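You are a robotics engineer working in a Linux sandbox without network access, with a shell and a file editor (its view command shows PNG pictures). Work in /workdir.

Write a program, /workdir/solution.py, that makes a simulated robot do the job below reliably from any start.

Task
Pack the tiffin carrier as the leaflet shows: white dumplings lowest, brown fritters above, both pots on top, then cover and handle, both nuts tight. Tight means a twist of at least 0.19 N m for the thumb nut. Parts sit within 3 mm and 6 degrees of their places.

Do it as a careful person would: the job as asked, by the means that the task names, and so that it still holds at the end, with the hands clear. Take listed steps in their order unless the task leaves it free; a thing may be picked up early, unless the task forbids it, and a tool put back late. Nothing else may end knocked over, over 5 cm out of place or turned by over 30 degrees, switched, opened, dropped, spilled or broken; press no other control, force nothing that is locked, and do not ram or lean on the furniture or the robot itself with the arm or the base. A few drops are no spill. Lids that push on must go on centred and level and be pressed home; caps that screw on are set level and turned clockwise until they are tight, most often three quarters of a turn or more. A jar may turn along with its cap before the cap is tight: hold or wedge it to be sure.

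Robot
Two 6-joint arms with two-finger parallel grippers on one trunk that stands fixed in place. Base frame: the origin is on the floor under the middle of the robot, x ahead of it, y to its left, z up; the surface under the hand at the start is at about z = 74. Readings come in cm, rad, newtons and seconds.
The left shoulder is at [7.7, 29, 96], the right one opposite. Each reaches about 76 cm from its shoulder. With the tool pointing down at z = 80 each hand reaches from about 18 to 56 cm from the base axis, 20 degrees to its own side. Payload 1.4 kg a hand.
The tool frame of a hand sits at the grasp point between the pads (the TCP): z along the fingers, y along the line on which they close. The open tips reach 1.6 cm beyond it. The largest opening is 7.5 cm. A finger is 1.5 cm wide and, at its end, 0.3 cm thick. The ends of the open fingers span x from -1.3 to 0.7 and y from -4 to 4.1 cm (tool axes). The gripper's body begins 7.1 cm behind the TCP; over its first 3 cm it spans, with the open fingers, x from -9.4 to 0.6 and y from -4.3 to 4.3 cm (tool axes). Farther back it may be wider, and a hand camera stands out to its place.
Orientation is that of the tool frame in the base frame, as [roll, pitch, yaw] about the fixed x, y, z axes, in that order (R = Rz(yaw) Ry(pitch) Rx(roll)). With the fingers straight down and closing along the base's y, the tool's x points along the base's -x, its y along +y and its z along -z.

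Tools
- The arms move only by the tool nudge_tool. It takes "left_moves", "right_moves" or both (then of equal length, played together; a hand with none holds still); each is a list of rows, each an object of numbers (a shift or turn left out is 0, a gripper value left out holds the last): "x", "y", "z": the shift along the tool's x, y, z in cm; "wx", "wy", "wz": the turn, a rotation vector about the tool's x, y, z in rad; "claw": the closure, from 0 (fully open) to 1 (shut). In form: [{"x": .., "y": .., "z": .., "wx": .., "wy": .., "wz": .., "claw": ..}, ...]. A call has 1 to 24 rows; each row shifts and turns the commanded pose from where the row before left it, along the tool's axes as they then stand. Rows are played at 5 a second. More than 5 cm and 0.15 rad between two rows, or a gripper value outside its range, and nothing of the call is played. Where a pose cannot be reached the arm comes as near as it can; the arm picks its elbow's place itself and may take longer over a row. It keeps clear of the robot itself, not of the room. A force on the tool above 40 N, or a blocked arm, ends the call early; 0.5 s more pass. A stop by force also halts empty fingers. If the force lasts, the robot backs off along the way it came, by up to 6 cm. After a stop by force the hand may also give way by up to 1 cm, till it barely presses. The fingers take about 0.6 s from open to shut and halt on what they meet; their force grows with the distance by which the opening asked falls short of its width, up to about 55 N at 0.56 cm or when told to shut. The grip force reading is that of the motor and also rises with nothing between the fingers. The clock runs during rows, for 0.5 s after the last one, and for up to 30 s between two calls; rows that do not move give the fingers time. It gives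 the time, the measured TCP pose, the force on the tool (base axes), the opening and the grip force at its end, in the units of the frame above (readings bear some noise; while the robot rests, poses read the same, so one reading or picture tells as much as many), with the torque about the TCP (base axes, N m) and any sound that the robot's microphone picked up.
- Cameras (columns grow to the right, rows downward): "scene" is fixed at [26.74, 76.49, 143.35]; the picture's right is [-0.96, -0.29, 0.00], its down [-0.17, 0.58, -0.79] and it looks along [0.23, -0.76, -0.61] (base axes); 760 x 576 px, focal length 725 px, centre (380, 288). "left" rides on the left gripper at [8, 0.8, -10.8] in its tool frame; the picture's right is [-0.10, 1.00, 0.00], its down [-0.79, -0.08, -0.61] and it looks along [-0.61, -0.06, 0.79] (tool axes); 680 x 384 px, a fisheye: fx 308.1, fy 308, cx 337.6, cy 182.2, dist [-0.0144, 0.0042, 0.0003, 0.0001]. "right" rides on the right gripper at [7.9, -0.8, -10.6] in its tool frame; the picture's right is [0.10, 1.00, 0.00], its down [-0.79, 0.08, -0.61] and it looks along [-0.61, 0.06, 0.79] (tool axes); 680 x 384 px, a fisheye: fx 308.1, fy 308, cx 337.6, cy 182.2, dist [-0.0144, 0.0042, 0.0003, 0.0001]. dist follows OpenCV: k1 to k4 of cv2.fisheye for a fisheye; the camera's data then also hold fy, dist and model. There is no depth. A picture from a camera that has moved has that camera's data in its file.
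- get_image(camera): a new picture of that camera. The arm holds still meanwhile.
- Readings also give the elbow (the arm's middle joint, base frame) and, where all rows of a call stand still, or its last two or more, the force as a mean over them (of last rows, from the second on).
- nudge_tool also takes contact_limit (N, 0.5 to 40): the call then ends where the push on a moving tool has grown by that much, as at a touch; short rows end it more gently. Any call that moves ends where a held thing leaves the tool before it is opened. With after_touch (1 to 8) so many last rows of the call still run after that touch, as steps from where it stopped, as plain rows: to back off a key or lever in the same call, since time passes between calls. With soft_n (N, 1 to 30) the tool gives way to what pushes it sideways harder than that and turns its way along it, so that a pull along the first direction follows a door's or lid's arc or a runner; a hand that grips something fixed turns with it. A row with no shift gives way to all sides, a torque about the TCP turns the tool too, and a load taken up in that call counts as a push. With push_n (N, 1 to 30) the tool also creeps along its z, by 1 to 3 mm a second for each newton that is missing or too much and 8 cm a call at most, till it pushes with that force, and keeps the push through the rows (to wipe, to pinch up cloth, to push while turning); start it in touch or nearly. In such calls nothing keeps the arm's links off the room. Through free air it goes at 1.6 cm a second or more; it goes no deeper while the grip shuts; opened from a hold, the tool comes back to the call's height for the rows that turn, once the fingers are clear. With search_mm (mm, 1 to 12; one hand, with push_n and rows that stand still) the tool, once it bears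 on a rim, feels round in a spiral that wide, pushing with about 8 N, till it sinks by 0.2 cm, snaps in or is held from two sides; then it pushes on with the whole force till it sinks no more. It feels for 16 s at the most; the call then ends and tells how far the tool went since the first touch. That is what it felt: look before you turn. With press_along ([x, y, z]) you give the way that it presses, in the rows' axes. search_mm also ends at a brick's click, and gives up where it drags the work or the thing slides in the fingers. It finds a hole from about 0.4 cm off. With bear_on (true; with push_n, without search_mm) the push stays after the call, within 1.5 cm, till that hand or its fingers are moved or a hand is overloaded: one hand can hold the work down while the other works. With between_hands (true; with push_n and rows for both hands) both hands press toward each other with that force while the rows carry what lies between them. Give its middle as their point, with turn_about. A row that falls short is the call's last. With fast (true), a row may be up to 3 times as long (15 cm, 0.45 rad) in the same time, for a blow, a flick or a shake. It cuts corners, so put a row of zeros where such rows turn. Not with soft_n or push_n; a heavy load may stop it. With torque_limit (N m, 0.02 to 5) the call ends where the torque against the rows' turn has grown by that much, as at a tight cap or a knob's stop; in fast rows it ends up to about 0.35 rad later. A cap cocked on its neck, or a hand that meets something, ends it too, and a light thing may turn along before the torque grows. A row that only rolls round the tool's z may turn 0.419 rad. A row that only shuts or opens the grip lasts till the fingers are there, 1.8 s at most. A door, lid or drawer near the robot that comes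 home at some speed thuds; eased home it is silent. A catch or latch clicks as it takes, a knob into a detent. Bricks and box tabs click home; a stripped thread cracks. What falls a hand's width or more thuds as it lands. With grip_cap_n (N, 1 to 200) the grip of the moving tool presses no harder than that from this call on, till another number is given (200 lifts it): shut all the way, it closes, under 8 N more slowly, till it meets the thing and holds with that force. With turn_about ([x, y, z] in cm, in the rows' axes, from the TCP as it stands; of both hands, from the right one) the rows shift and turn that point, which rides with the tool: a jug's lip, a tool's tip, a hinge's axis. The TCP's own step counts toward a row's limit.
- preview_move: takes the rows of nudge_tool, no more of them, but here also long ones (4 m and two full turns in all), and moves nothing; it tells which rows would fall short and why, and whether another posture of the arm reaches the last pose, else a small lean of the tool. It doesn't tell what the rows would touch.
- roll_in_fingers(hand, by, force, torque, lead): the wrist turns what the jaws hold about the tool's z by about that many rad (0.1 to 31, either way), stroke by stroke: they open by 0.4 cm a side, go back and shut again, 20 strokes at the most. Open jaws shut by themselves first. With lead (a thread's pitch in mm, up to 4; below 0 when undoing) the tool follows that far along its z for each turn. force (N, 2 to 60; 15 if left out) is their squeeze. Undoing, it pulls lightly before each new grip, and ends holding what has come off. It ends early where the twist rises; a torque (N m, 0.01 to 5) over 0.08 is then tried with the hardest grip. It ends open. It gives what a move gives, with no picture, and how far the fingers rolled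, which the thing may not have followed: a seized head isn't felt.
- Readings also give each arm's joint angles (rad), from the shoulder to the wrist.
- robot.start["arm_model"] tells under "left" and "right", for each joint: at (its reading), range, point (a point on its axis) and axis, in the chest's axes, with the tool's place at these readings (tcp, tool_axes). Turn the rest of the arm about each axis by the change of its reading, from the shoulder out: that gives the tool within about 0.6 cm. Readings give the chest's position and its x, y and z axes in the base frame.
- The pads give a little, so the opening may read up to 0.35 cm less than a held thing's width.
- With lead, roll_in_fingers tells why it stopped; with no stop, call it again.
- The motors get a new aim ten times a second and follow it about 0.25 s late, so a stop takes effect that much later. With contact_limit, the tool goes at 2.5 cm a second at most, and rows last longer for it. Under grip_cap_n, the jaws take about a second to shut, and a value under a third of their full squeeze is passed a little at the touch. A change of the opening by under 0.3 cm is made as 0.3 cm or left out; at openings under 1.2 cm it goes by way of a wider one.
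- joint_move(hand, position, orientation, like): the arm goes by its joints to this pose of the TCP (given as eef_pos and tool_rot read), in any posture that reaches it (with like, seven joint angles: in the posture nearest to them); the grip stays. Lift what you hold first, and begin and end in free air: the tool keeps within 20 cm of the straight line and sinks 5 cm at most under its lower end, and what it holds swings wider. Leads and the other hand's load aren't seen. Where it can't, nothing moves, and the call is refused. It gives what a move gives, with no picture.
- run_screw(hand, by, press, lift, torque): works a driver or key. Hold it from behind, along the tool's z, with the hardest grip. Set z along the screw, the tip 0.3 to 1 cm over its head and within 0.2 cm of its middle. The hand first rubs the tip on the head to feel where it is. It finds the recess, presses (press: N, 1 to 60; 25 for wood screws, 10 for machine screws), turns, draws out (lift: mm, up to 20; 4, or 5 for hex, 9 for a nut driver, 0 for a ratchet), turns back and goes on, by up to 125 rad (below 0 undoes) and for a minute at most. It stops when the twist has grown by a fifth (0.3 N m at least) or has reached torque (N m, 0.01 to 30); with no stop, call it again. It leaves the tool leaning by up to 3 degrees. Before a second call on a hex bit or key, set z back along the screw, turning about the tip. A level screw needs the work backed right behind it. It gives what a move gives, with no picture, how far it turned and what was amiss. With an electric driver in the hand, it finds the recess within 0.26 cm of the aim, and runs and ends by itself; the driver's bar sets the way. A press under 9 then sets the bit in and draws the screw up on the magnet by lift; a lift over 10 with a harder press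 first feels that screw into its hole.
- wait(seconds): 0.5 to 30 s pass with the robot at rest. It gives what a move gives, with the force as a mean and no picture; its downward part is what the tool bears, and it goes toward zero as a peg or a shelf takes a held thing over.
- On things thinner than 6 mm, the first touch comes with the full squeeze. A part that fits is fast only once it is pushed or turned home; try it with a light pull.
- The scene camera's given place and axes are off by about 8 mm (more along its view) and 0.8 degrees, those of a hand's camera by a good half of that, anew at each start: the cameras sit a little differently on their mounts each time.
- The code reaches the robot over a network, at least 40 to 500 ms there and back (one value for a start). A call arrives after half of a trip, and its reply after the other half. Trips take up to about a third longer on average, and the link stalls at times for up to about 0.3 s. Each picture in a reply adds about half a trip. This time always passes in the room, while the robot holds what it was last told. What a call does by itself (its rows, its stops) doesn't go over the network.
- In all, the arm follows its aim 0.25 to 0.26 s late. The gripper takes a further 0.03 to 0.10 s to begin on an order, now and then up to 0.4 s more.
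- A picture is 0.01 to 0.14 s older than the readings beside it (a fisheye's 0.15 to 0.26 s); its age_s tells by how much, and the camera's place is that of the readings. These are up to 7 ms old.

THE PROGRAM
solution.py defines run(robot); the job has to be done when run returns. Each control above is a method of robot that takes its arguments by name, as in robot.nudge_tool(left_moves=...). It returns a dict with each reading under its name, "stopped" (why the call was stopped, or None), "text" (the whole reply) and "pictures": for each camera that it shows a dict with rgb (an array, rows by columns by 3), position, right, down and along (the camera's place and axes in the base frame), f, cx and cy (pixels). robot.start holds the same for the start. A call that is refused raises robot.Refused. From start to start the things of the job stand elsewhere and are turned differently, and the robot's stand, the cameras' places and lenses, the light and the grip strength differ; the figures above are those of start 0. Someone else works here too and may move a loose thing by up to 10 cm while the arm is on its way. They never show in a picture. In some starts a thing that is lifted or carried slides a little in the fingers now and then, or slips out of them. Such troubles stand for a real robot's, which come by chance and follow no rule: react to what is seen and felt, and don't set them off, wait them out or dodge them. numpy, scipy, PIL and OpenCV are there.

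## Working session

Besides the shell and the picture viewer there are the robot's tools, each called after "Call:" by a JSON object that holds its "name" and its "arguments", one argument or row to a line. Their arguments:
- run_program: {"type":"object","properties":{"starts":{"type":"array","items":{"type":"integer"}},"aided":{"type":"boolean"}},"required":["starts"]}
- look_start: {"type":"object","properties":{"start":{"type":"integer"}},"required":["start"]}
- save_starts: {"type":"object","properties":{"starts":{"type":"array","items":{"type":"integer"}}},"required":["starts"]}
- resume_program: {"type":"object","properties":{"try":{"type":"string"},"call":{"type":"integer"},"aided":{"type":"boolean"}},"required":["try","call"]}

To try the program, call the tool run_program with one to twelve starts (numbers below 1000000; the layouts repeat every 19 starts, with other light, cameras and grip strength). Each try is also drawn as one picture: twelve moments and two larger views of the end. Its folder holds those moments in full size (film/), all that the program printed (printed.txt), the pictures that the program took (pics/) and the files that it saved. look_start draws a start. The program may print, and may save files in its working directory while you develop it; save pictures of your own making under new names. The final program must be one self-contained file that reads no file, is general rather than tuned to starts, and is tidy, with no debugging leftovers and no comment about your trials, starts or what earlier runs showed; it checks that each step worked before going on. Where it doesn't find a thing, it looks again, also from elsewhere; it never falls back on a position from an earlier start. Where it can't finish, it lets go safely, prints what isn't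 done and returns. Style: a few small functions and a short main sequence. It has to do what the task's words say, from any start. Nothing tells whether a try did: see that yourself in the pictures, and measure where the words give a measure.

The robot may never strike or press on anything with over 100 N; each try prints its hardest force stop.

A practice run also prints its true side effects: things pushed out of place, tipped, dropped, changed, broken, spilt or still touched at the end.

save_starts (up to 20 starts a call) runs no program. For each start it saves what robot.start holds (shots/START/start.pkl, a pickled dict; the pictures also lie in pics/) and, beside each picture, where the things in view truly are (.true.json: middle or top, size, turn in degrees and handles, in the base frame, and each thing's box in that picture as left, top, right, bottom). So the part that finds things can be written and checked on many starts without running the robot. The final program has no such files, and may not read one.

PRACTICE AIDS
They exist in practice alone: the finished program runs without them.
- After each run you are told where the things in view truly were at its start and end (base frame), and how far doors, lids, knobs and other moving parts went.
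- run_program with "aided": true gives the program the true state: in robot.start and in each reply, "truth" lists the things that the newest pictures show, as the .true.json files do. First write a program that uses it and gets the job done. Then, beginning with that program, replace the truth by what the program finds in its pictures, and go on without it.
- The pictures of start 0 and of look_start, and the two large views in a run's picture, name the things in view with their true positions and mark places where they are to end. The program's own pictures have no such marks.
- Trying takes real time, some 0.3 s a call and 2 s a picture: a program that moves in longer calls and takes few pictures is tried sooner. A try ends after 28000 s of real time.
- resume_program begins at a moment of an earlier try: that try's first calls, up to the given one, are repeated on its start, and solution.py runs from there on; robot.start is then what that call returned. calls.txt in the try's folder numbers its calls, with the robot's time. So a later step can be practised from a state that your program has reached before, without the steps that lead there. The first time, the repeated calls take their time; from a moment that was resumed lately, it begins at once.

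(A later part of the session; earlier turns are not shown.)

```bash
cd /workdir; wc -l src/*.py; cat src/h_pack.py
```

```text
  248 src/a_geometry.py
  197 src/b_edges.py
  116 src/c_calib.py
  144 src/d_arm.py
  265 src/e_plan.py
  176 src/f_find.py
  394 src/g_act.py
  187 src/h_pack.py
  145 src/i_nuts.py
   65 src/m_main.py
   71 src/z_exp.py
 2008 total


# ---------------------------------------------------------------- tiers, cover and handle

ENDS = np.array([(ROD, 0, 0), (-ROD, 0, 0)])


def thread(scene, part, seat):
    """Slides a held part's lugs down the rods, till it sits at a height over the carrier's foot."""
    arm, carrier = part.holder, scene.carrier
    top = TIPS - part.kind.under

    def hand(height):
        options = [carrier.T @ pose(height * UP) @ turn @ inv(part.local) for turn in TURNS[::36]]
        return min(options, key=lambda T: abs(wrap(bearing(T[:3, 2]) - arm.heading(T[:3, 3]))))

    def height():
        print('   holes',(apply(inv(carrier.T) @ part.T, [[ROD, 0, 0], [-ROD, 0, 0]]) - [0,0,top]).round(2).tolist(),'lag',np.degrees(arm.lag).round(1))  #D
        return apply(inv(carrier.T) @ part.T, ENDS)[:, 2].max()

    def coax(below, lag=0):
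        for radius in (0.15, 0.3, 0.45):
            if height() <= below:
                return True
            wiggle(arm, hand(max(height() - 0.4, seat)), carrier.T[:3, 3], radius, lag + arm.push(1))
        return height() <= below

    travel(scene, arm, lookout(scene, part, hand(TIPS + 1.5)))
    if not sight_rods(scene, check_hold(arm, part), (0.2, 0.6), part):
        raise Trouble("the carrier is not where it was expected")
    if np.isinf(holding(scene, part, carrier.T @ pose(seat * UP), (0, top + 1 - seat))[0]):
        raise Trouble(f"the {part.kind.name} has turned in the fingers")
    travel(scene, arm, hand(TIPS + 1.5))
    for attempt in range(4):
        arm.line(hand(top + 1.2))
        arm.settle(hand(top + 0.8), 0.15, 3, 0.3)
        sight_rods(scene, check_hold(arm, part), [0.25 if attempt else 0.1], part)
        arm.line(hand(top + 0.4), lag=arm.lag)
        arm.settle(hand(top + 0.2), 0.06, 6, 0.1)
        lag = arm.lag
        height()  #D
        arm.line(hand(top - 0.4), lag=lag + arm.push(0.3), pace=0.2)
        if coax(top - 0.8, lag):
            break
        arm.line(hand(top + 2))
    else:
        raise Trouble(f"the {part.kind.name} does not go onto the rods")
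    for goal in np.linspace(top - 1, seat, int((top - seat) / 3) + 2)[1:]:
        arm.line(hand(goal), lag=arm.push(1), pace=0.8)
        coax(goal + 0.6)
    let_go(part)


def lookout(scene, part, hand):
    """A pose beside a hand's place from which its camera sees both rods past the part that it holds."""
    arm, carrier = part.holder, scene.carrier

    def worth(T):
        camera = inv(carrier.T) @ T @ arm.chain.camera
        o = bare_rods(scene, camera[:3, 3], [Thing(part.kind, T @ part.local)])[:, :3]
        o = o[in_picture(apply(inv(camera), o))]
        return min((o[:, 0] > 0).sum(), (o[:, 0] < 0).sum(), 30) + 0.1 * len(o) - 6 * strain(arm, T)

    ahead = arm.heading(carrier.T[:3, 3])
    return max((moved(hand, away * toward(ahead + a)) for away in (6, 10, 14) for a in range(90, 271, 30)), key=worth)


def in_picture(p):
    """Whether points, given in a hand camera's axes, lie well inside its picture."""
    angles = np.arccos(unit(p)[..., 2:]) * unit(p[..., :2])
    return (norm(angles) < 0.98) & (abs(angles[..., 1]) < 0.56)


def seated(scene, kind, seat):
    """Looks for a part of a kind between the rods. If it sits on them at a height, it is noted as packed."""
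    view = study_rods(scene, Thing(kind, scene.carrier.T @ pose(seat * UP)))
    place = scene.carrier.T @ pose(seat * UP)
    rises = np.arange(0, TIPS - kind.under + 0.7 - seat, 0.8)
    fits = [search(kind.outline, moved(place, rise * UP), [view], [0.2, 0.2, 0.3, 2, 2, 0.5], tries=3) for rise in rises]
    T, share = max(fits, key=lambda f: f[1] * (f[0][2, 3] > place[2, 3] - 0.3))
    if kind.radius == 7:
        T, share = by_lugs(kind.outline, T, [view], 30)
    print('   seated?',kind.name,twist(inv(place)@T)*[1,1,1,57,57,57],round(share,2))  #D
    if share < 0.6 or T[2, 3] < place[2, 3] - 0.3:
        return False
    part = Thing(kind, T)
    if not scene.missing(kind):
        scene.things.remove(min(scene.on(None, kind)[::-1], key=lambda t: norm(t.middle - part.middle) > 8))
    scene.things.append(part)
    if norm(apply(T, ENDS) - apply(place, ENDS)).max() < 0.45 and tilt(T) < 3:
        part.put(place, scene.carrier)
    return bool(part.holder)


def stack(scene, kind, seat):
    """Puts a tier, the cover or the handle onto the rods."""
    def place_costs(arm, part):
        """Only grips count in which the camera sees a lug from above, and the rod under it."""
        way = TIPS - kind.under + 1 - seat
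        cost = hand_costs(scene, arm, part, scene.carrier.T @ pose(seat * UP), kind.grips, kind.width + 1.2,
                          (0, way / 2, way))
        cameras = np.linalg.inv(kind.grips @ arm.chain.camera)
        lugs_shown = [np.all([in_picture((cameras @ [x, 0, kind.under + z, 1])[..., :3]) for z in (0.5, -2.5)], 0)
                      for x in (ROD, -ROD)]
        return np.where(np.any(lugs_shown, 0) & (kind.grips[..., 2, 2] < -0.7), cost, np.inf)

    if not seated(scene, kind, seat):
        thread(scene, bring(scene, nearest_loose(scene, kind), place_costs), seat)
        if not seated(scene, kind, seat):
            raise Trouble(f"the {kind.name} does not sit right")


# ---------------------------------------------------------------- dumplings, fritters and pots

DROPS = (0.05, 0.4, 0.8)        # how high over its well a thing may be let go, where the fingers lack room


def nest(scene, part, well):
    """Sets a held ball or pot into a well of the topmost tier."""
    arm, kind, tier = part.holder, part.kind, scene.stack()[-1]
    cost, turn, drop = min(((*holding(scene, part, tier.T @ pose(well + drop * UP), (0, 3, 6)), drop) for drop in DROPS),
                           key=lambda option: option[0] + 3 * option[2])
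    print('   nest',round(cost,1),drop)  #D
    if np.isinf(cost):
        raise Trouble(f"the {kind.name} cannot be set into its well in this grip")

    def hand(height):
        return pose(apply(tier.T, well + height * UP), scene.carrier.T[:3, :3]) @ turn @ inv(part.local)

    travel(scene, arm, hand(6))
    refit(tier, [check_hold(arm, part)], TIER_SPREAD, 0.35)
    lower(arm, hand(drop), 0.07)
    print('   lowered',apply(inv(tier.T),part.T[:3,3])-well,np.degrees(arm.lag).round(1))  #D
    if kind is POT and part.T[2, 3] - apply(tier.T, well)[2] > drop + 0.25:
        wiggle(arm, hand(drop), part.middle, 0.25, arm.push(0.5))
    let_go(part, tier)


def look_in(scene, tier, kind):
    """Finds how the things lie in a tier: all of a kind that are not known to lie elsewhere."""
    tier.put(scene.carrier.T @ pose(tier.local[2, 3] * UP), scene.carrier)
    outside = [t for t in scene.on(None, kind) if norm((t.middle - tier.middle)[:2]) > tier.kind.radius]
    views, found = [], []
    while len(found) < kind.count - len(outside) and len(views) < 2:
        views.append(gaze(scene, tier, *views))
        seen = Thing(tier.kind, tier.T)
        refit(seen, views[-1:], TIER_SPREAD)
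        views[-1].T = tier.T @ inv(seen.T) @ views[-1].T
        found = contents(tier, kind, views)[:kind.count - len(outside)]
    for thing in found:
        thing.put(thing.T, tier)
    scene.things = [t for t in scene.things if t.kind is not kind] + outside + found


def misfit(part, well):
    """How far a thing in a tier is from sitting in a well, as a share of what is allowed."""
    return max(norm((part.local[:3, 3] - well)[:2]) / 0.3, tilt(part.local) / 6)


def fill(scene, kind):
    """Fills the wells of the topmost tier, the far ones first, and sets right what is off their middles."""
    def place_costs(arm, part):
        cost = np.min([3 * drop + hand_costs(scene, arm, part, tier.T @ pose(well + drop * UP), kind.grips,
                                             kind.width + 0.6, (0, 3, 6)) for drop in DROPS], 0)
        return cost + 4 * (kind.grips[..., 2, 2] > -0.6)     # better steep enough for the camera to see the tier

    tier, corrections = scene.stack()[-1], Counter()
    wells = sorted(WELLS[tier.kind], key=lambda well: -norm(apply(tier.T, well) - scene.right.chain.base))
    for _ in range(4 * len(wells)):
        look_in(scene, tier, kind)
        inside, done = scene.on(tier, kind), {}
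        for part, k in product(inside, range(len(wells))):
            if misfit(part, wells[k]) < 0.7 + 0.15 * corrections[k]:
                done[k] = part
        print('  fill',[round(min(misfit(t,w) for w in wells),2) for t in inside],len(done))  #D
        todo = [k for k in range(len(wells)) if k not in done]
        if not todo:
            return
        strays = [(part, k) for part in inside if part not in done.values() for k in todo]
        if strays:
            part, k = min(strays, key=lambda stray: norm(stray[0].local[:3, 3] - wells[stray[1]]))
            corrections[k] = min(corrections[k] + 1, 2)
        else:
            part, k = nearest_loose(scene, kind), todo[0]
        well = wells[k]
        nest(scene, bring(scene, part, place_costs), well)
    raise Trouble(f"a {kind.name} does not stay in its well")
```

```bash
cd /workdir; cat src/e_plan.py
```

```text
# ---------------------------------------------------------------- the things and how to hold them

TABLE, TRAY, BOARD = 74.0, 74.8, 75.2   # heights of their tops
CELL = 0.25
GRID = np.float32(np.dstack(np.meshgrid(np.arange(16, 86, CELL), np.arange(-72, 52, CELL), indexing="ij")))
TIPS, LUG = 17.1, 15.83                 # heights over the carrier's foot: the rods' tips, the handle's lugs
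TURNS = np.array([pose(R=yawed(a)) for a in range(0, 360, 5)])
LEANS = range(12, 53, 4)
CORNER = np.array([0.6, 0, 1.6])        # the lowest corner of a leaning finger, in the tool frame


def round_grip(low, lean):
    """A grip across an upright cylinder, with the fingers down to a height."""
    return pose([max(lean - 30, 0) / 100, 0, low], aim(0, lean)) @ pose(-CORNER)


def round_grips(low, leans=LEANS):
    return TURNS[:, None] @ np.array([round_grip(low, lean) for lean in leans])


def nut_grips():
    """Grips across the nut's disc, from all round it."""
    return TURNS[:, None] @ np.array([pose(1.03 * UP, aim(0, lean)) @ pose([-0.2, 0, -1]) for lean in range(-176, 181, 4)])


def wall_grips():
    return TURNS[:, None] @ np.array([pose([6.88, 0, 2.5 + max(lean - 44, 0) / 22], aim(side, lean)) @ pose(-CORNER)
                                      for side in (-90, 90) for lean in range(24, 69, 4)])


def bar_grips():
    def grip(heading, lean, side):
        z = aim(heading, lean)[:, 2]
        y = side * unit(np.cross(z, [1, 0, 0]))
        return pose([0, 0, 4.77], np.c_[np.cross(y, z), y, z]) @ pose([0.6, 0, -0.3])
    return np.array([[grip(a, lean, side) for side in (-1, 1) for lean in LEANS] for a in range(0, 360, 5)])


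class Kind:
    """What all things of one sort have in common."""

    def __init__(self, name, count, outline, size, leans=(), mass=0, grips=None, width=0, force=200, under=None, spot=None):
        self.name, self.count, self.outline = name, count, outline
        self.radius, self.height = size
        self.leans = leans          # how far it may be found tilted
        self.mass, self.grips, self.width, self.force = mass, grips, width, force
        self.under, self.lugged = under, under is not None      # the height of its lugs' underside
        self.soft = outline is ball_outline
        self.spot = spot            # seen from above: height, and bounds of log(red/green) and log(green/blue)
        eyes = [[0, 1, 99.0]] + [60 * toward(a) + [0, 0, 5] for a in (0, 90, 180, 270)]
        cloud = np.concatenate([outline(np.array(eye))[:, :3] for eye in eyes])
        self.cloud = cloud[np.unique((cloud / 0.35).round(), axis=0, return_index=True)[1]]


CARRIER = Kind("carrier", 1, carrier_outline, (7, 0.6), under=0)
FOUR = Kind("four-well tier", 2, tier_outline, (7, 4.55), (10,), 0.2, wall_grips(), 0.2, under=3.33)
TWO = Kind("two-well tier", 1, tier_outline, (7, 4.55), (10,), 0.2, wall_grips(), 0.2, under=3.33)
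COVER = Kind("cover", 1, cover_outline, (7, 0.6), (10,), 0.1, round_grips(1.35, range(12, 65, 4)), 2.1, under=0)
HANDLE = Kind("handle", 1, handle_outline, (3, 5.5), (), 0.08, bar_grips(), 1.45, under=0)
DUMPLING = Kind("dumpling", 4, ball_outline, (1.75, 3.3), (), 0.02, round_grips(0.85), 3.4, 3,
                spot=(1.3, (-0.02, 0.03), (0.08, 0.14)))
FRITTER = Kind("fritter", 4, ball_outline, (1.75, 3.3), (), 0.02, round_grips(0.85), 3.4, 3,
               spot=(1.3, (0.36, 0.38), (0.6, 0.75)))
POT = Kind("pot", 2, pot_outline, (2.4, 3.6), (28, 90), 0.05, round_grips(2.4, range(0, 85, 4)), 4.85, 30,
           spot=(3.2, (0.5, -0.15), (1.5, 0.2)))
NUT = Kind("nut", 2, nut_outline, (1.3, 1.6), (45, 90, 180), 0.02, nut_grips(), 2.55,
           spot=(0.7, (0.04, 0.42), (0.36, 1.8)))


WELLS = {FOUR: np.array([(x, y, 0.35) for x in (-2.47, 2.47) for y in (-2.47, 2.47)]),
         TWO: np.array([(-3.35, 0, 0.35), (3.35, 0, 0.35)])}
RINGS = {FOUR: 2.15, TWO: 2.75}     # the radius of their wells


class Thing:
    """A thing of the job. It lies loose, or it rides on a holder: an arm, the carrier or a tier."""

    def __init__(self, kind, T):
        self.kind = kind
        self.put(T)

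    def put(self, T, holder=None):
        self.holder, self.local = holder, inv(holder.T) @ T if holder else T

    @property
    def T(self):
        return self.holder.T @ self.local if self.holder else self.local

    @property
    def middle(self):
        return apply(self.T, self.kind.height / 2 * UP)

    @property
    def cloud(self):
        return apply(self.T, self.kind.cloud)


class Scene:
    """The two arms and the things of the job."""

    def __init__(self, robot):
        self.arms = self.left, self.right = Arm(robot, "left"), Arm(robot, "right")
        self.things, self.carrier, self.leaflet = [], None, np.zeros((0, 3))
        self.floor = np.full(GRID.shape[:2], BOARD)
        self.aside = 0      # how far aside of their usual places the hands look about
        self.troubles = Trouble, robot.Refused

    def other(self, arm):
        return self.left if arm is self.right else self.right

    def on(self, holder, *kinds):
        return [t for t in self.things if t.holder is holder and (t.kind in kinds or not kinds)]

    def held(self, arm):
        return next(iter(self.on(arm)), None)

    def stack(self):
        """The carrier and the parts on its rods, from below."""
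        return [self.carrier] + sorted(self.on(self.carrier, FOUR, TWO, COVER, HANDLE), key=lambda t: t.T[2, 3])

    def missing(self, kind):
        return kind.count - sum(t.kind is kind for t in self.things)

    def obstacles(self, but=None):
        return np.concatenate([self.leaflet] + [t.cloud for t in self.things if t is not but])

    def ground(self, points):
        cells = np.clip((points[..., :2] - GRID[0, 0]) / CELL + 0.5, 0, np.array(self.floor.shape) - 1).astype(int)
        return self.floor[cells[..., 0], cells[..., 1]]


# ---------------------------------------------------------------- choosing grips

HAND = np.array([(x, y, z) for x in np.linspace(-9.4, 0.6, 5) for y in (-4.5, 0, 4.5) for z in range(-22, -6, 3)]
                + [(x * (2.8 - z), y, z) for x in (0, -0.65) for y in (-2, 2) for z in (-4, -1.5, 1.5)]
                + [(8.5 + x, y, -11.5 + z) for x in (-1.3, 1.3) for y in (-1.8, 1.8) for z in (-1.3, 1.3)])


def strain(arm, T):
    """The cost of tool poses: it grows toward the arm's limits and is infinite beyond them."""
    chain, camera = arm.chain, T @ [8, 0, -11, 1]
    stand = np.maximum(23 - camera[..., 0], 0) / 3 * (camera[..., 2] < 95)
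    balked = sum(3.0 * (norm(T[..., :3, 3] - place) < 7) for place in arm.balks)
    T = inv(chain.level) @ T
    z = T[..., :3, 2]
    wrist = (T @ [-4.4, 0, -16.5, 1])[..., :3] - chain.base - chain.errors[6:9]
    out = unit(wrist * [1, 1, 0])
    side = np.cross(UP, out)
    ahead = unit(np.cross(z, side))
    down = np.cross(side, ahead)
    fourth = wrist - 7.37 * down - 2.0 * out - 4.1 * UP
    span = norm(fourth)
    forearm = np.arctan2(fourth[..., 2], (fourth * out).sum(-1)) - np.arccos(np.clip((span - 62 / span) / 50.4, 0, 1))
    pitch = np.degrees(forearm - np.arctan2(down[..., 2], (down * out).sum(-1))) - 13.7
    roll = np.degrees(np.arccos(np.clip(-(T[..., :3, 0] * ahead).sum(-1), -1, 1)))
    yaw = np.degrees(np.arcsin(np.clip((z * side).sum(-1), -1, 1)))
    loads = np.array([np.maximum(span - 42, 0) / 8.7, np.maximum(30 - span, 0) / 12,
                      pitch / 82, yaw / 68, roll / 110, stand]) ** 4
    return np.where(loads.max(0) < 1, loads.sum(0) + balked, np.inf)


def hand_room(arm, T, points, opening=None):
    """The least distance of points from the hand at T; without an opening the fingers don't count."""
    local = np.float32((points - T[..., None, :3, 3]) @ T[..., :3, :3])
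    x, y, z = local[..., 0], abs(local[..., 1]), local[..., 2]
    lens = apply(arm.chain.camera @ step(arm.chain.errors[9:]), [0, 0, -1])
    room = np.minimum(reduce(np.maximum, [x - 0.6, -9.4 - x, y - 4.5, z + 7.1, -22 - z]), norm(local - lens) - 1.9)
    if opening is not None:
        thick = np.interp(z, [-7.1, -3.4, -0.9, 1.6], [2.4, 1.75, 0.7, 0.3])
        room = np.minimum(room, reduce(np.maximum, [z - 1.6, -7.1 - z, x - 0.6, 0.84 * (0.646 * z - 1.81 - x),
                                                    opening / 2 - y, y - opening / 2 - thick]))
    return room.min(-1, initial=9)


def clearance(scene, T, opening):
    """How far the hand at T stays above the table, the boards and the tray."""
    fingers = [(x, opening / 2 + y, z) for y in (-0.6, 0.4) for z in (1.6, 0.3, -1.2) for x in (0.6, 0.646 * z - 1.81)]
    camera = ring(1.75, 1.9, (8.6, -11.5), 12)[:, [0, 2, 1]]
    half = np.r_[fingers, camera, [(-9.4, 4.5, -7.1), (0.6, 4.5, -7.1)]]
    points = np.r_[half, half * [1, -1, 1]] @ np.swapaxes(T[..., :3, :3], -1, -2) + T[..., None, :3, 3]
    return (points[..., 2] - scene.ground(points)).min(-1)


def reach_costs(scene, arm, hands, opening, rises=(0, 4)):
    """The cost of poses for a hand that comes and leaves from above; it may stay a little high of them."""
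    cost = sum(strain(arm, pose(UP * rise) @ hands) for rise in rises) / len(rises)
    within = np.isfinite(cost)
    lack = np.maximum(0.2 - clearance(scene, hands[within], opening), 0)
    cost[within] += np.where(lack < 0.55, 2 * lack, np.inf)
    return cost


def hand_costs(scene, arm, part, T, grips, opening, rises=(0, 4)):
    """The cost of grips on a part at T, with the other things round it."""
    hands, obstacles = T @ grips, scene.obstacles(part)
    cost = reach_costs(scene, arm, hands, opening, rises) + 1 + grips[..., 2, 2]
    near, own = obstacles[norm(obstacles - T[:3, 3]) < 27], apply(T, part.kind.cloud)
    within = np.argwhere(np.isfinite(cost))
    for k in range(0, len(within), 40):
        k = tuple(within[k:k + 40].T)
        room = np.min([hand_room(arm, pose(UP * rise) @ hands[k], near, opening) for rise in rises]
                      + [hand_room(arm, hands[k], own)], 0)
        cost[k] += np.where(room > 0.05, 0.25 / np.maximum(room, 0.05), np.inf)
    if part.kind in WELLS:
        cost[abs(grips[..., 1, 3]) < 2.8] = np.inf      # not at the lugs
    return cost


def gape(part):
    """How far the fingers open to take a thing."""
    kind = part.kind
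    return kind.width + (2.4 if kind.lugged else 0.9 if isinstance(part.holder, Thing) else 1.6)


def alike(kind, cost):
    """For each grip, the least cost among the grips that are the same on this thing."""
    if not kind.lugged:
        return np.broadcast_to(cost.min(0), cost.shape)
    twin = np.roll(cost, 36, 0)
    return np.minimum(cost, np.roll(twin, len(LEANS), 1) if kind is HANDLE else twin)


def best(cost):
    return np.unravel_index(cost.argmin(), cost.shape)


def hover(hand):
    """Where a hand stands to look at a thing before it takes it."""
    return moved(hand @ pose([0, 0, -2]), 4 * UP)


def meeting(scene, kind, give, take):
    """The cost, both hands' grips, and the place in the air for passing a tier from the left to the right."""
    grips = kind.grips.reshape(-1, 4, 4)
    give, take = give.ravel(), take.ravel()
    lefts, rights = (np.argsort(cost)[:min(120, np.isfinite(cost).sum())] for cost in (give, take))
    if not len(lefts) or not len(rights):
        return [np.inf]
    away = {(x, y, 83): norm(scene.carrier.T[:2, 3] - (x, y)) for x in (30, 34, 38, 42) for y in (-16, -8, 0, 8, 16)}
    places = np.array([pose(spot) @ turn for spot in away if away[spot] > 22 for turn in TURNS[::2]])
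    hands = [places @ grips[k, None] for k in (lefts, rights)]
    left, right = (np.float32(strain(arm, T) + np.where((T @ [0, 0, -20, 1])[..., 1] * side > 8, 0, np.inf))
                   for arm, T, side in zip(scene.arms, hands, (1, -1)))
    least = np.array([(one + right).min(1) for one in left]) + give[lefts, None] + take[rights]
    for j, H in enumerate(grips[rights]):
        room = hand_room(scene.left, grips[lefts], np.r_[apply(H, HAND), apply(hover(H), HAND)], 2)
        least[:, j] += np.where(room > 4, 2 / np.maximum(room - 3, 1), np.inf)
    i, j = best(least)
    return least[i, j], grips[lefts[i]], grips[rights[j]], places[(left[i] + right[j]).argmin()]


def free_spots(scene, part):
    """Flat and free places on the boards and the tray that both arms reach well, or one of them."""
    lugged, floor, square = part.kind.lugged, scene.floor, np.ones((29, 29))
    flat = ((cv2.erode(floor, square) == cv2.dilate(floor, square)) & (floor > (TRAY if lugged else TABLE)))[::4, ::4]
    spots = np.dstack([GRID, floor])[::4, ::4][flat]
    spots = spots[cKDTree(scene.obstacles(part)[:, :2]).query(spots[:, :2])[0] > (8.2 if lugged else 6.5)]
    chosen = []
    for arms, count in (scene.arms, 6), ([scene.left], 9), ([scene.right], 12):
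        for spot in sorted(spots, key=lambda p: max(abs(norm((p - arm.chain.base)[:2]) - 42) for arm in arms)):
            if len(chosen) < count and all(norm(spot - other) > 5 for other in chosen):
                chosen.append(spot)
    return chosen
```

```bash
cd /workdir; cat src/g_act.py
```

```text
# ---------------------------------------------------------------- getting about

def travel(scene, arm, T):
    """Takes the hand, and what it holds, to T by a way that keeps clear."""
    load, other = scene.held(arm), scene.other(arm)
    if not scene.held(other) and (other.T[1, 3] - T[1, 3]) * np.sign(other.chain.base[1]) < 18 \
            and norm(other.T[:3, 3] - parking(other)[:3, 3]) > 5:
        park(scene, other)
    obstacles = np.r_[scene.obstacles(load), apply(other.T, HAND)]
    tree = cKDTree(obstacles)
    corners = np.array([[0, 0, 0], [0, 0, -18], [9, 0, -10], [0, 10, 3], [0, -10, 3], [-10, 0, 3]])

    def room(hand):
        near = obstacles[tree.query_ball_point(apply(hand, [0, 0, -8]), 20)]
        cloud = apply(hand @ load.local, load.kind.cloud[::2]) if load else hand[None, :3, 3]
        return min(hand_room(arm, hand, near, arm.width), clearance(scene, hand, arm.width),
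                   tree.query(cloud, distance_upper_bound=6)[0].min(), cloud[:, 2].min() - TABLE)

    def apart(A, B):
        return norm(apply(A, corners) - apply(B, corners)).max()

    def spare(angles, worst):
        """The least room beyond what is needed; near the ends less is needed."""
        least = 9
        for a, b in zip([arm.q] + angles, angles):
            for q in np.linspace(a, b, 3 + int(apart(arm.chain.hand(a), arm.chain.hand(b)) / 1.2))[1:]:
                hand = arm.chain.hand(q + arm.chain.sag(q))
                least = min(least, room(hand) - min([4] + [r - 0.4 + 0.25 * apart(hand, end) for end, r in ends]))
                if least < worst:
                    return least
        return least

    def lifted(hand, rise, back):
        return moved(hand, rise * UP - back * toward(arm.heading(hand[:3, 3])))

    ends, goal, way = [(end, room(end)) for end in (arm.T, T)], arm.motors(T), (-99, [])
    for rise, back in ((0, 0), (4, 0), (4, 5), (8, 0), (8, 6), (13, 4), (13, 12), (4, 14), (18, 8), (18, 16), (24, 14)):
        first, last = lifted(arm.T, rise, back), lifted(T, rise, back)
        for stops in ([first], [last], [first, last], [first, lifted(T, rise / 3, back / 3)],
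                      [lifted(arm.T, rise / 3, back / 3), last]) if rise else ([],):
            angles = [arm.chain.motors(stop) for stop in stops] + [goal] if way[0] < 0 else [None]
            if all(q is not None for q in angles):
                way = max(way, (spare(angles, way[0]), stops), key=lambda w: w[0])
    if way[0] < 0: print('   travel spare',round(way[0],1),len(way[1]),arm.side,arm.T[:3,3],T[:3,3])  #D
    for stop in way[1] + [T]:
        arm.go(stop, 3 if load or way[0] < 0 else 4.5)
    arm.anchor()


def parking(arm):
    return arm.at([24, 1.45 * arm.chain.base[1], 100], 15)


def park(scene, arm):
    travel(scene, arm, parking(arm))


def lower(arm, T, within=0.1):
    """Comes down onto T from straight above."""
    arm.line(moved(T, 1.2 * UP))
    arm.settle(moved(T, 1.2 * UP), 0.15, 2, 0.4)
    arm.line(moved(T, 0.45 * UP), lag=arm.lag)
    arm.settle(moved(T, 0.35 * UP), within, 4, 0.2)
    arm.line(T, lag=arm.lag)
    arm.settle(T, 0.2, 2, 0.1)


def round_about(p, degrees):
    return pose(p, yawed(degrees)) @ pose(-p)


def wiggle(arm, T, about, radius, lag):
    """Circles round T in a widening and closing spiral, and turns a little about a point."""
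    arm.line(*[moved(round_about(about, 5 * radius * np.sin(4 * np.pi * s)) @ T, radius * np.sin(np.pi * s) * toward(1000 * s))
               for s in np.linspace(0, 1, 23)[1:]], lag=lag)


# ---------------------------------------------------------------- looking

# Where a hand stands to look about: x, y toward its own side, z, lean, turn toward its own side, roll.
OVERVIEW = [(27, 8, 100, 0, 0, 0), (27, 32, 100, 0, 0, 0), (42, 32, 100, 12, 0, 0), (50, 44, 101, 22, 0, 0),
            (54, 26, 101, 28, 0, 0), (42, 8, 100, 15, 0, 0)]
LEAFLET_VIEWS = [(50, 10, 98, 30, -10, 0), (52, 0, 98, 45, 0, 0), (55, 5, 98, 60, 25, 0), (50, 5, 98, 40, -30, 0),
                 (50, 10, 99, 30, 0, 90), (55, 0, 99, 55, 0, 60), (55, 0, 99, 55, 0, -60), (50, 10, 99, 30, 0, -90)]


def tour(scene, stations):
    """Pictures from both hands at some stations."""
    views, aside = [], scene.aside
    for arm, side in ((scene.right, -1), (scene.left, 1)):
        park(scene, scene.other(arm))
        arm.open(7.5)
        for k, (x, y, z, lean, turn, roll) in enumerate(stations):
            T = arm.at([x, side * y - 5 + aside, z], lean, side * turn + 2 * aside, roll)
            if arm.chain.motors(moved(T, -2 * toward(arm.heading(T[:3, 3])))) is not None:
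                arm.go(T) if k else travel(scene, arm, T)
                views.append(arm.look())
    return views


def survey(scene):
    """Calibrates both hands' cameras on the leaflet, and finds everything."""
    for arm in scene.arms:
        arm.chain.errors, arm.chain.level = np.zeros(15), np.eye(4)
    scene.things, views = [], tour(scene, OVERVIEW + LEAFLET_VIEWS)
    marks = Landmarks()
    marks.learn(views)
    marks.adjust(views, [50, 30, 20, 10, 5, 3, 2, 1, 1, 0.7, 0.7, 0.7])
    for arm in scene.arms:
        arm.chain.white = marks.paper(arm.chain)
    merit, carrier = max(sightings(views, CARRIER, 5, TABLE), key=lambda found: found[0], default=(0, None))
    if merit < 0.85:
        raise Trouble("the carrier was not found")
    level = pose([*carrier.T[:2, 3], TABLE], yawed(wrap(bearing(carrier.T[:3, 0]) + 90, 180) - 90))
    T = carrier.T @ pose(R=yawed(180 * (level[:3, 0] @ carrier.T[:3, 0] < 0)))
    for arm in scene.arms:
        arm.chain.level = level @ inv(T)
    for view in views:
        view.update()
    carrier.put(level)
    points = apply(scene.left.chain.level, marks.points)
    scene.leaflet = points[cKDTree(points).query(points, 5)[0][:, -1] < 2][::3]
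    scene.carrier, scene.things, scene.floor = carrier, [carrier], floor_map(views)
    take_stock(scene, views)


def gaze(scene, part, unlike=None):
    """A close picture of a thing from the handiest place, or from one unlike another view's."""
    point, obstacles, options = part.middle, scene.obstacles(part), []
    far = obstacles[norm(obstacles - point) > 6] - point
    for arm in scene.arms:
        for heading in arm.heading(point) + np.arange(-60, 61, 15):
            for rise, lean, away in ((65, 3, 19), (55, 13, 19), (45, 23, 19), (35, 33, 19), (45, 32, 22), (35, 42, 25)):
                sight, R = aim(heading, 90 - rise)[:, 2], aim(heading, lean)
                hand = pose(point - (away + part.kind.radius) * sight - R @ arm.chain.camera[:3, 3], R)
                cost = strain(arm, hand) + abs(lean - 13) / 40 + away / 10 + norm(arm.T[:3, 3] - hand[:3, 3]) / 100
                cost += 3 * ((far @ sight < 0) & (norm(np.cross(far, sight)) < 2.5)).any()
                cost += 2 * (unlike is not None and sight @ unit(point - unlike.T[:3, 3]) > 0.85)
                options.append((cost if hand_room(arm, hand, obstacles, 7.5) > 2.5 else np.inf, arm, hand))
    cost, arm, hand = min(options, key=lambda option: option[0])
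    if np.isinf(cost):
        raise Trouble(f"the {part.kind.name} cannot be looked at")
    travel(scene, arm, hand)
    arm.open(7.5)
    return arm.look()


def examine(scene, part):
    """Finds from close by how a loose thing lies."""
    first = gaze(scene, part)
    guess = pose(part.middle - part.kind.height / 2 * UP, yawed(bearing(part.T[:3, 0])))
    T, share = size_up(part.kind, guess, [first, gaze(scene, part, first)])
    print('   examine',part.kind.name,T[:3,3],round(tilt(T)),round(bearing(T[:3,2])),round(share,2))  #D
    if share < 0.5:
        raise Trouble(f"the {part.kind.name} is not where it was")
    part.put(T)


TIER_SPREAD = [0.3, 0.3, 0.2, 0.7, 0.7, 0.5]


def refit(thing, views, spread, least=0.45):
    T, share = search(thing.kind.outline, thing.T, views, spread)
    print('   refit',thing.kind.name,T[:3,3],'by',twist(inv(thing.T)@T)*[1,1,1,57,57,57],round(share,2))  #D
    if share < least:
        raise Trouble(f"the {thing.kind.name} is not where it was expected")
    thing.put(T, thing.holder)


def bare_rods(scene, eye, others):
    """Those stretches of the rods' edges that neither the stack nor some other parts hide."""
    o = rods_outline(eye)
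    for part in scene.stack()[1:] + others:
        kind = part.kind
        lug = 1.3, kind.under - 0.1, kind.under + 0.5
        for x, cylinder in (0, (kind.radius + 0.15, 0, kind.height)), (ROD, lug), (-ROD, lug):
            frame = inv(part.T @ pose([x, 0, 0])) @ scene.carrier.T
            o = o[in_sight(apply(frame, o[:, :3]), apply(frame, eye), *cylinder)]
    return o


def sight_rods(scene, view, spreads, *others):
    """Measures where the rods are, with ever wider spreads; tells whether they were seen."""
    carrier = scene.carrier
    for spread in spreads:
        T, share = search(lambda eye: bare_rods(scene, eye, list(others)), carrier.T, [view],
                          [spread, spread, 0.01, 0.05, 0.05, 4 * spread], 0.85, 6 + int(20 * spread))
        print('   rods by',twist(inv(carrier.T)@T)*[1,1,1,57,57,57],round(share,2),len(trace(lambda eye: bare_rods(scene, eye, list(others)),T,view,2)[0]))  #D
        if share > 0.55:
            carrier.put(T)
            return True
    return False


def study_rods(scene, *others):
    """Measures the rods from in front of the carrier, and returns the picture."""
    arm, foot = scene.right, scene.carrier.T[:3, 3]
    ahead = toward(wrap(bearing(scene.carrier.T[:3, 1]), 180))
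    travel(scene, arm, pose(foot + 19.5 * UP - 6 * ahead, aim(bearing(ahead), 36)))
    view = arm.look()
    if not sight_rods(scene, view, (0.4, 1.5), *others):
        raise Trouble("the carrier is not where it was expected")
    return view


# ---------------------------------------------------------------- taking and leaving

def gripped(arm, kind):
    return max(kind.width - (1.2 if kind.soft else 0.7), 0.08) < arm.width < kind.width + 0.45


def check_hold(arm, part):
    """Finds how a part sits in the hand, and returns the picture. A ball only has to be there."""
    kind, view = part.kind, arm.look()
    if not gripped(arm, kind):
        raise Trouble(f"the {kind.name} is not in the hand")
    if kind.soft:
        return view
    spread = [0.3, 0.3, 0.3, 4, 4, 5] if kind.lugged else [0.15, 0.15, 0.15, 3, 3, 0.1]
    T, share = search(kind.outline, part.T, [view], spread, tries=6)
    for pivot, slide in product((10, -10, 20, -20, 30, -30, 40, -40), (0, 0.5)):
        if share < 0.65:
            slid = arm.T @ step(np.array([0, 0, slide, 0, np.radians(pivot), 0])) @ part.local
            other = search(kind.outline, slid, [view], spread, tries=2)
            T, share = other if other[1] > share + 0.1 else (T, share)
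    if kind.radius == 7:
        T, share = by_lugs(kind.outline, T, [view], 16)
    print('   hold',kind.name,arm.width,T[:3,3],round(tilt(T),1),'by',twist(inv(part.T)@T)*[1,1,1,57,57,57],round(share,2))  #D
    if share < 0.35:
        raise Trouble(f"the {kind.name} sits oddly in the hand")
    part.put(T, arm)
    return view


def above_ground(scene, hand, opening):
    return moved(hand, max(0.2 - clearance(scene, hand, opening), 0) * UP)


def confirm(scene, part, view):
    """Fits a thing that is about to be taken to a picture; tells whether it was near where it was expected."""
    before = part.middle
    if isinstance(part.holder, Thing):
        refit(part.holder, [view], TIER_SPREAD, 0.35)
    elif part.holder:
        refit(part, [view], [0.5, 0.5, 0.5, 4, 4, 3], 0.4)
    else:
        try:
            refit(part, [view], [0.3, 0.3, 0.15] + [0.1 if part.kind.soft else 1.5] * 3, 0.5)
        except Trouble:
            examine(scene, part)
            return False
    return bool(part.holder) or norm(part.middle - before) < 1.2


def pick(scene, arm, part, grip):
    """Takes a thing from where it lies or from the other hand; tells whether it lay as expected."""
    kind, giver, opening = part.kind, part.holder, gape(part)
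    travel(scene, arm, hover(part.T @ grip))
    arm.open(opening)
    if not confirm(scene, part, arm.look()):
        return False
    lower(arm, above_ground(scene, part.T @ grip, opening))
    arm.shut(kind.force)
    if not gripped(arm, kind):
        raise Trouble(f"the fingers missed the {kind.name}")
    T = part.T
    part.put(moved(T, -arm.T[:3, 1] * (arm.T[:3, 1] @ (T @ grip - arm.T)[:3, 3])), arm)
    arm.bear(kind.mass, part.local[:3, 3])
    if isinstance(giver, Arm):
        giver.bear(0)
        giver.open(2.4)
        giver.line(moved(giver.T @ pose([0, 0, -3]), 3.5 * UP))
    else:
        arm.line(moved(arm.T, max(4, depth_on_rods(scene, part) + 1.5) * UP))
    check_hold(arm, part)
    return True


def depth_on_rods(scene, part):
    """How far a part's lugs are below the rods' tips, if it is between the rods."""
    x, y, z = apply(inv(scene.carrier.T), part.T[:3, 3])
    return TIPS - z - part.kind.under if part.kind.lugged and np.hypot(x, y) < 3 else 0


def let_go(part, holder=None):
    arm = part.holder
    part.put(part.T, holder)
    arm.bear(0)
    arm.open(max(part.kind.width + 0.8, 1.4))
    arm.line(moved(arm.T, 4.5 * UP))


def holding(scene, part, T, rises=(0, 4)):
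    """The cheapest way to hold a part at T in its present grip: the cost, and the turn about its axis."""
    turns = TURNS[::36 if part.kind.lugged else 1]
    cost = hand_costs(scene, part.holder, part, T, turns @ inv(part.local), part.kind.width + 0.6, rises)
    return cost.min(), turns[cost.argmin()]


def set_down(scene, part, places):
    """Leaves a held part at the best of some places."""
    arm = part.holder
    cost, turn, T = min(((*holding(scene, part, T), T) for T in places), key=lambda o: o[0], default=(np.inf, 0, 0))
    if np.isinf(cost):
        raise Trouble(f"there is no place to leave the {part.kind.name}")
    travel(scene, arm, moved(T @ turn @ inv(part.local), 3.5 * UP))
    check_hold(arm, part)
    lower(arm, above_ground(scene, moved(T @ turn @ inv(part.local), 0.05 * UP), part.kind.width + 0.8), 0.25)
    let_go(part)


def put_away(scene, part):
    """Leaves a held part upright if its grip allows that, else just as it hangs in the hand."""
    try:
        set_down(scene, part, sum(resting(scene, part), []))
    except Trouble:
        arm, foot = part.holder, np.r_[part.middle[:2], part.cloud[:, 2].min()]
        hands = np.array([pose(spot) @ turn @ moved(arm.T, -foot) for spot in free_spots(scene, part) for turn in TURNS[::3]])
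        hands = np.array([above_ground(scene, hand, arm.width + 0.8) for hand in hands]).reshape(-1, 4, 4)
        cost = strain(arm, hands) + 9 * (hand_room(arm, hands, scene.obstacles(part)) < 0.5)
        if np.isinf(cost.min(initial=np.inf)):
            raise
        travel(scene, arm, moved(hands[cost.argmin()], 3.5 * UP))
        lower(arm, hands[cost.argmin()], 0.25)
        let_go(part)


def resting(scene, part):
    """Poses in which a part may be left: upright, and a nut also on its side or upside down."""
    spots, others = [pose(spot) for spot in free_spots(scene, part)], cKDTree(scene.obstacles(part))
    upright = [spot @ turn for spot in spots for turn in TURNS[:36 if part.kind.lugged else 1:6]]
    yield [T for T in upright if others.query(apply(T, part.kind.cloud))[0].min() > 1]
    if part.kind is NUT:
        on_side = pose(1.29 * UP, rot([0, np.pi / 2, 0])) @ pose(-1.03 * UP)
        yield [spot @ turn @ on_side for spot in spots[:3] for turn in TURNS[::6]]
        yield [spot @ pose(1.6 * UP, rot([0, np.pi, 0])) for spot in spots[:5]]


def shift(scene, part, gets, puts, limit):
    """Leaves a thing where it can be taken better, if that costs less than a limit. A nut may need several such moves."""
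    kind = part.kind
    for places in resting(scene, part):
        options = []
        for T in places:
            there = {arm: reach_costs(scene, arm, T @ kind.grips, gape(part)) for arm in scene.arms}
            later = min((there[arm] + puts[arm]).min() for arm in scene.arms)
            options += [(alike(kind, there[arm]) + later, arm, T) for arm in scene.arms]
        for cost, arm, T in sorted(options, key=lambda option: (gets[option[1]] + option[0]).min())[:12]:
            cost = cost + gets[arm]
            if cost.min() < limit:
                cost += alike(kind, hand_costs(scene, arm, part, T, kind.grips, gape(part)))
            if cost.min() < limit:
                print('   shift',arm.side,round(cost.min(),1),best(cost),T[:3,3],round(tilt(T)),round(bearing(T[:3,2])))  #D
                if pick(scene, arm, part, kind.grips[best(cost)]):
                    set_down(scene, part, [T])
                return True
        puts = {arm: reduce(np.minimum, [o[0] for o in options if o[1] is arm], np.inf) for arm in scene.arms}
    return False


def nearest_loose(scene, kind):
    if not scene.on(None, kind):
        raise Trouble(f"a {kind.name} was not found")
    return min(scene.on(None, kind), key=lambda t: norm(t.middle - scene.right.chain.base) - 99 * depth_on_rods(scene, t))


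def bring(scene, part, place_costs):
    """Gets a thing into a hand, in a grip that suits its place."""
    kind = part.kind
    puts = {arm: alike(kind, place_costs(arm, part)) for arm in scene.arms}
    for _ in range(7):
        if kind is NUT:
            examine(scene, part)
        gets = {arm: hand_costs(scene, arm, part, part.T, kind.grips, gape(part)) for arm in scene.arms}
        arm = min(scene.arms, key=lambda arm: (gets[arm] + puts[arm]).min())
        cost = gets[arm] + puts[arm]
        meet = meeting(scene, kind, gets[scene.left], puts[scene.right]) if kind in WELLS else [np.inf]
        print('  bring',kind.name,part.T[:3,3],arm.side,round(cost.min(),1),np.array(best(cost)),*[np.round([gets[a].min(),puts[a].min()],1) for a in scene.arms],'meet',round(meet[0],1))  #D
        if meet[0] < cost.min():
            if pick(scene, scene.left, part, meet[1]):
                travel(scene, scene.left, meet[3] @ inv(part.local))
                check_hold(scene.left, part)
                pick(scene, scene.right, part, meet[2])
                park(scene, scene.left)
                return part
        elif cost.min() > 4 and shift(scene, part, gets, puts, cost.min()):
            continue
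        elif np.isinf(cost.min()):
            raise Trouble(f"the {kind.name} is out of reach")
        elif pick(scene, arm, part, kind.grips[best(cost)]):
            return part
    raise Trouble(f"the {kind.name} could not be taken")
```

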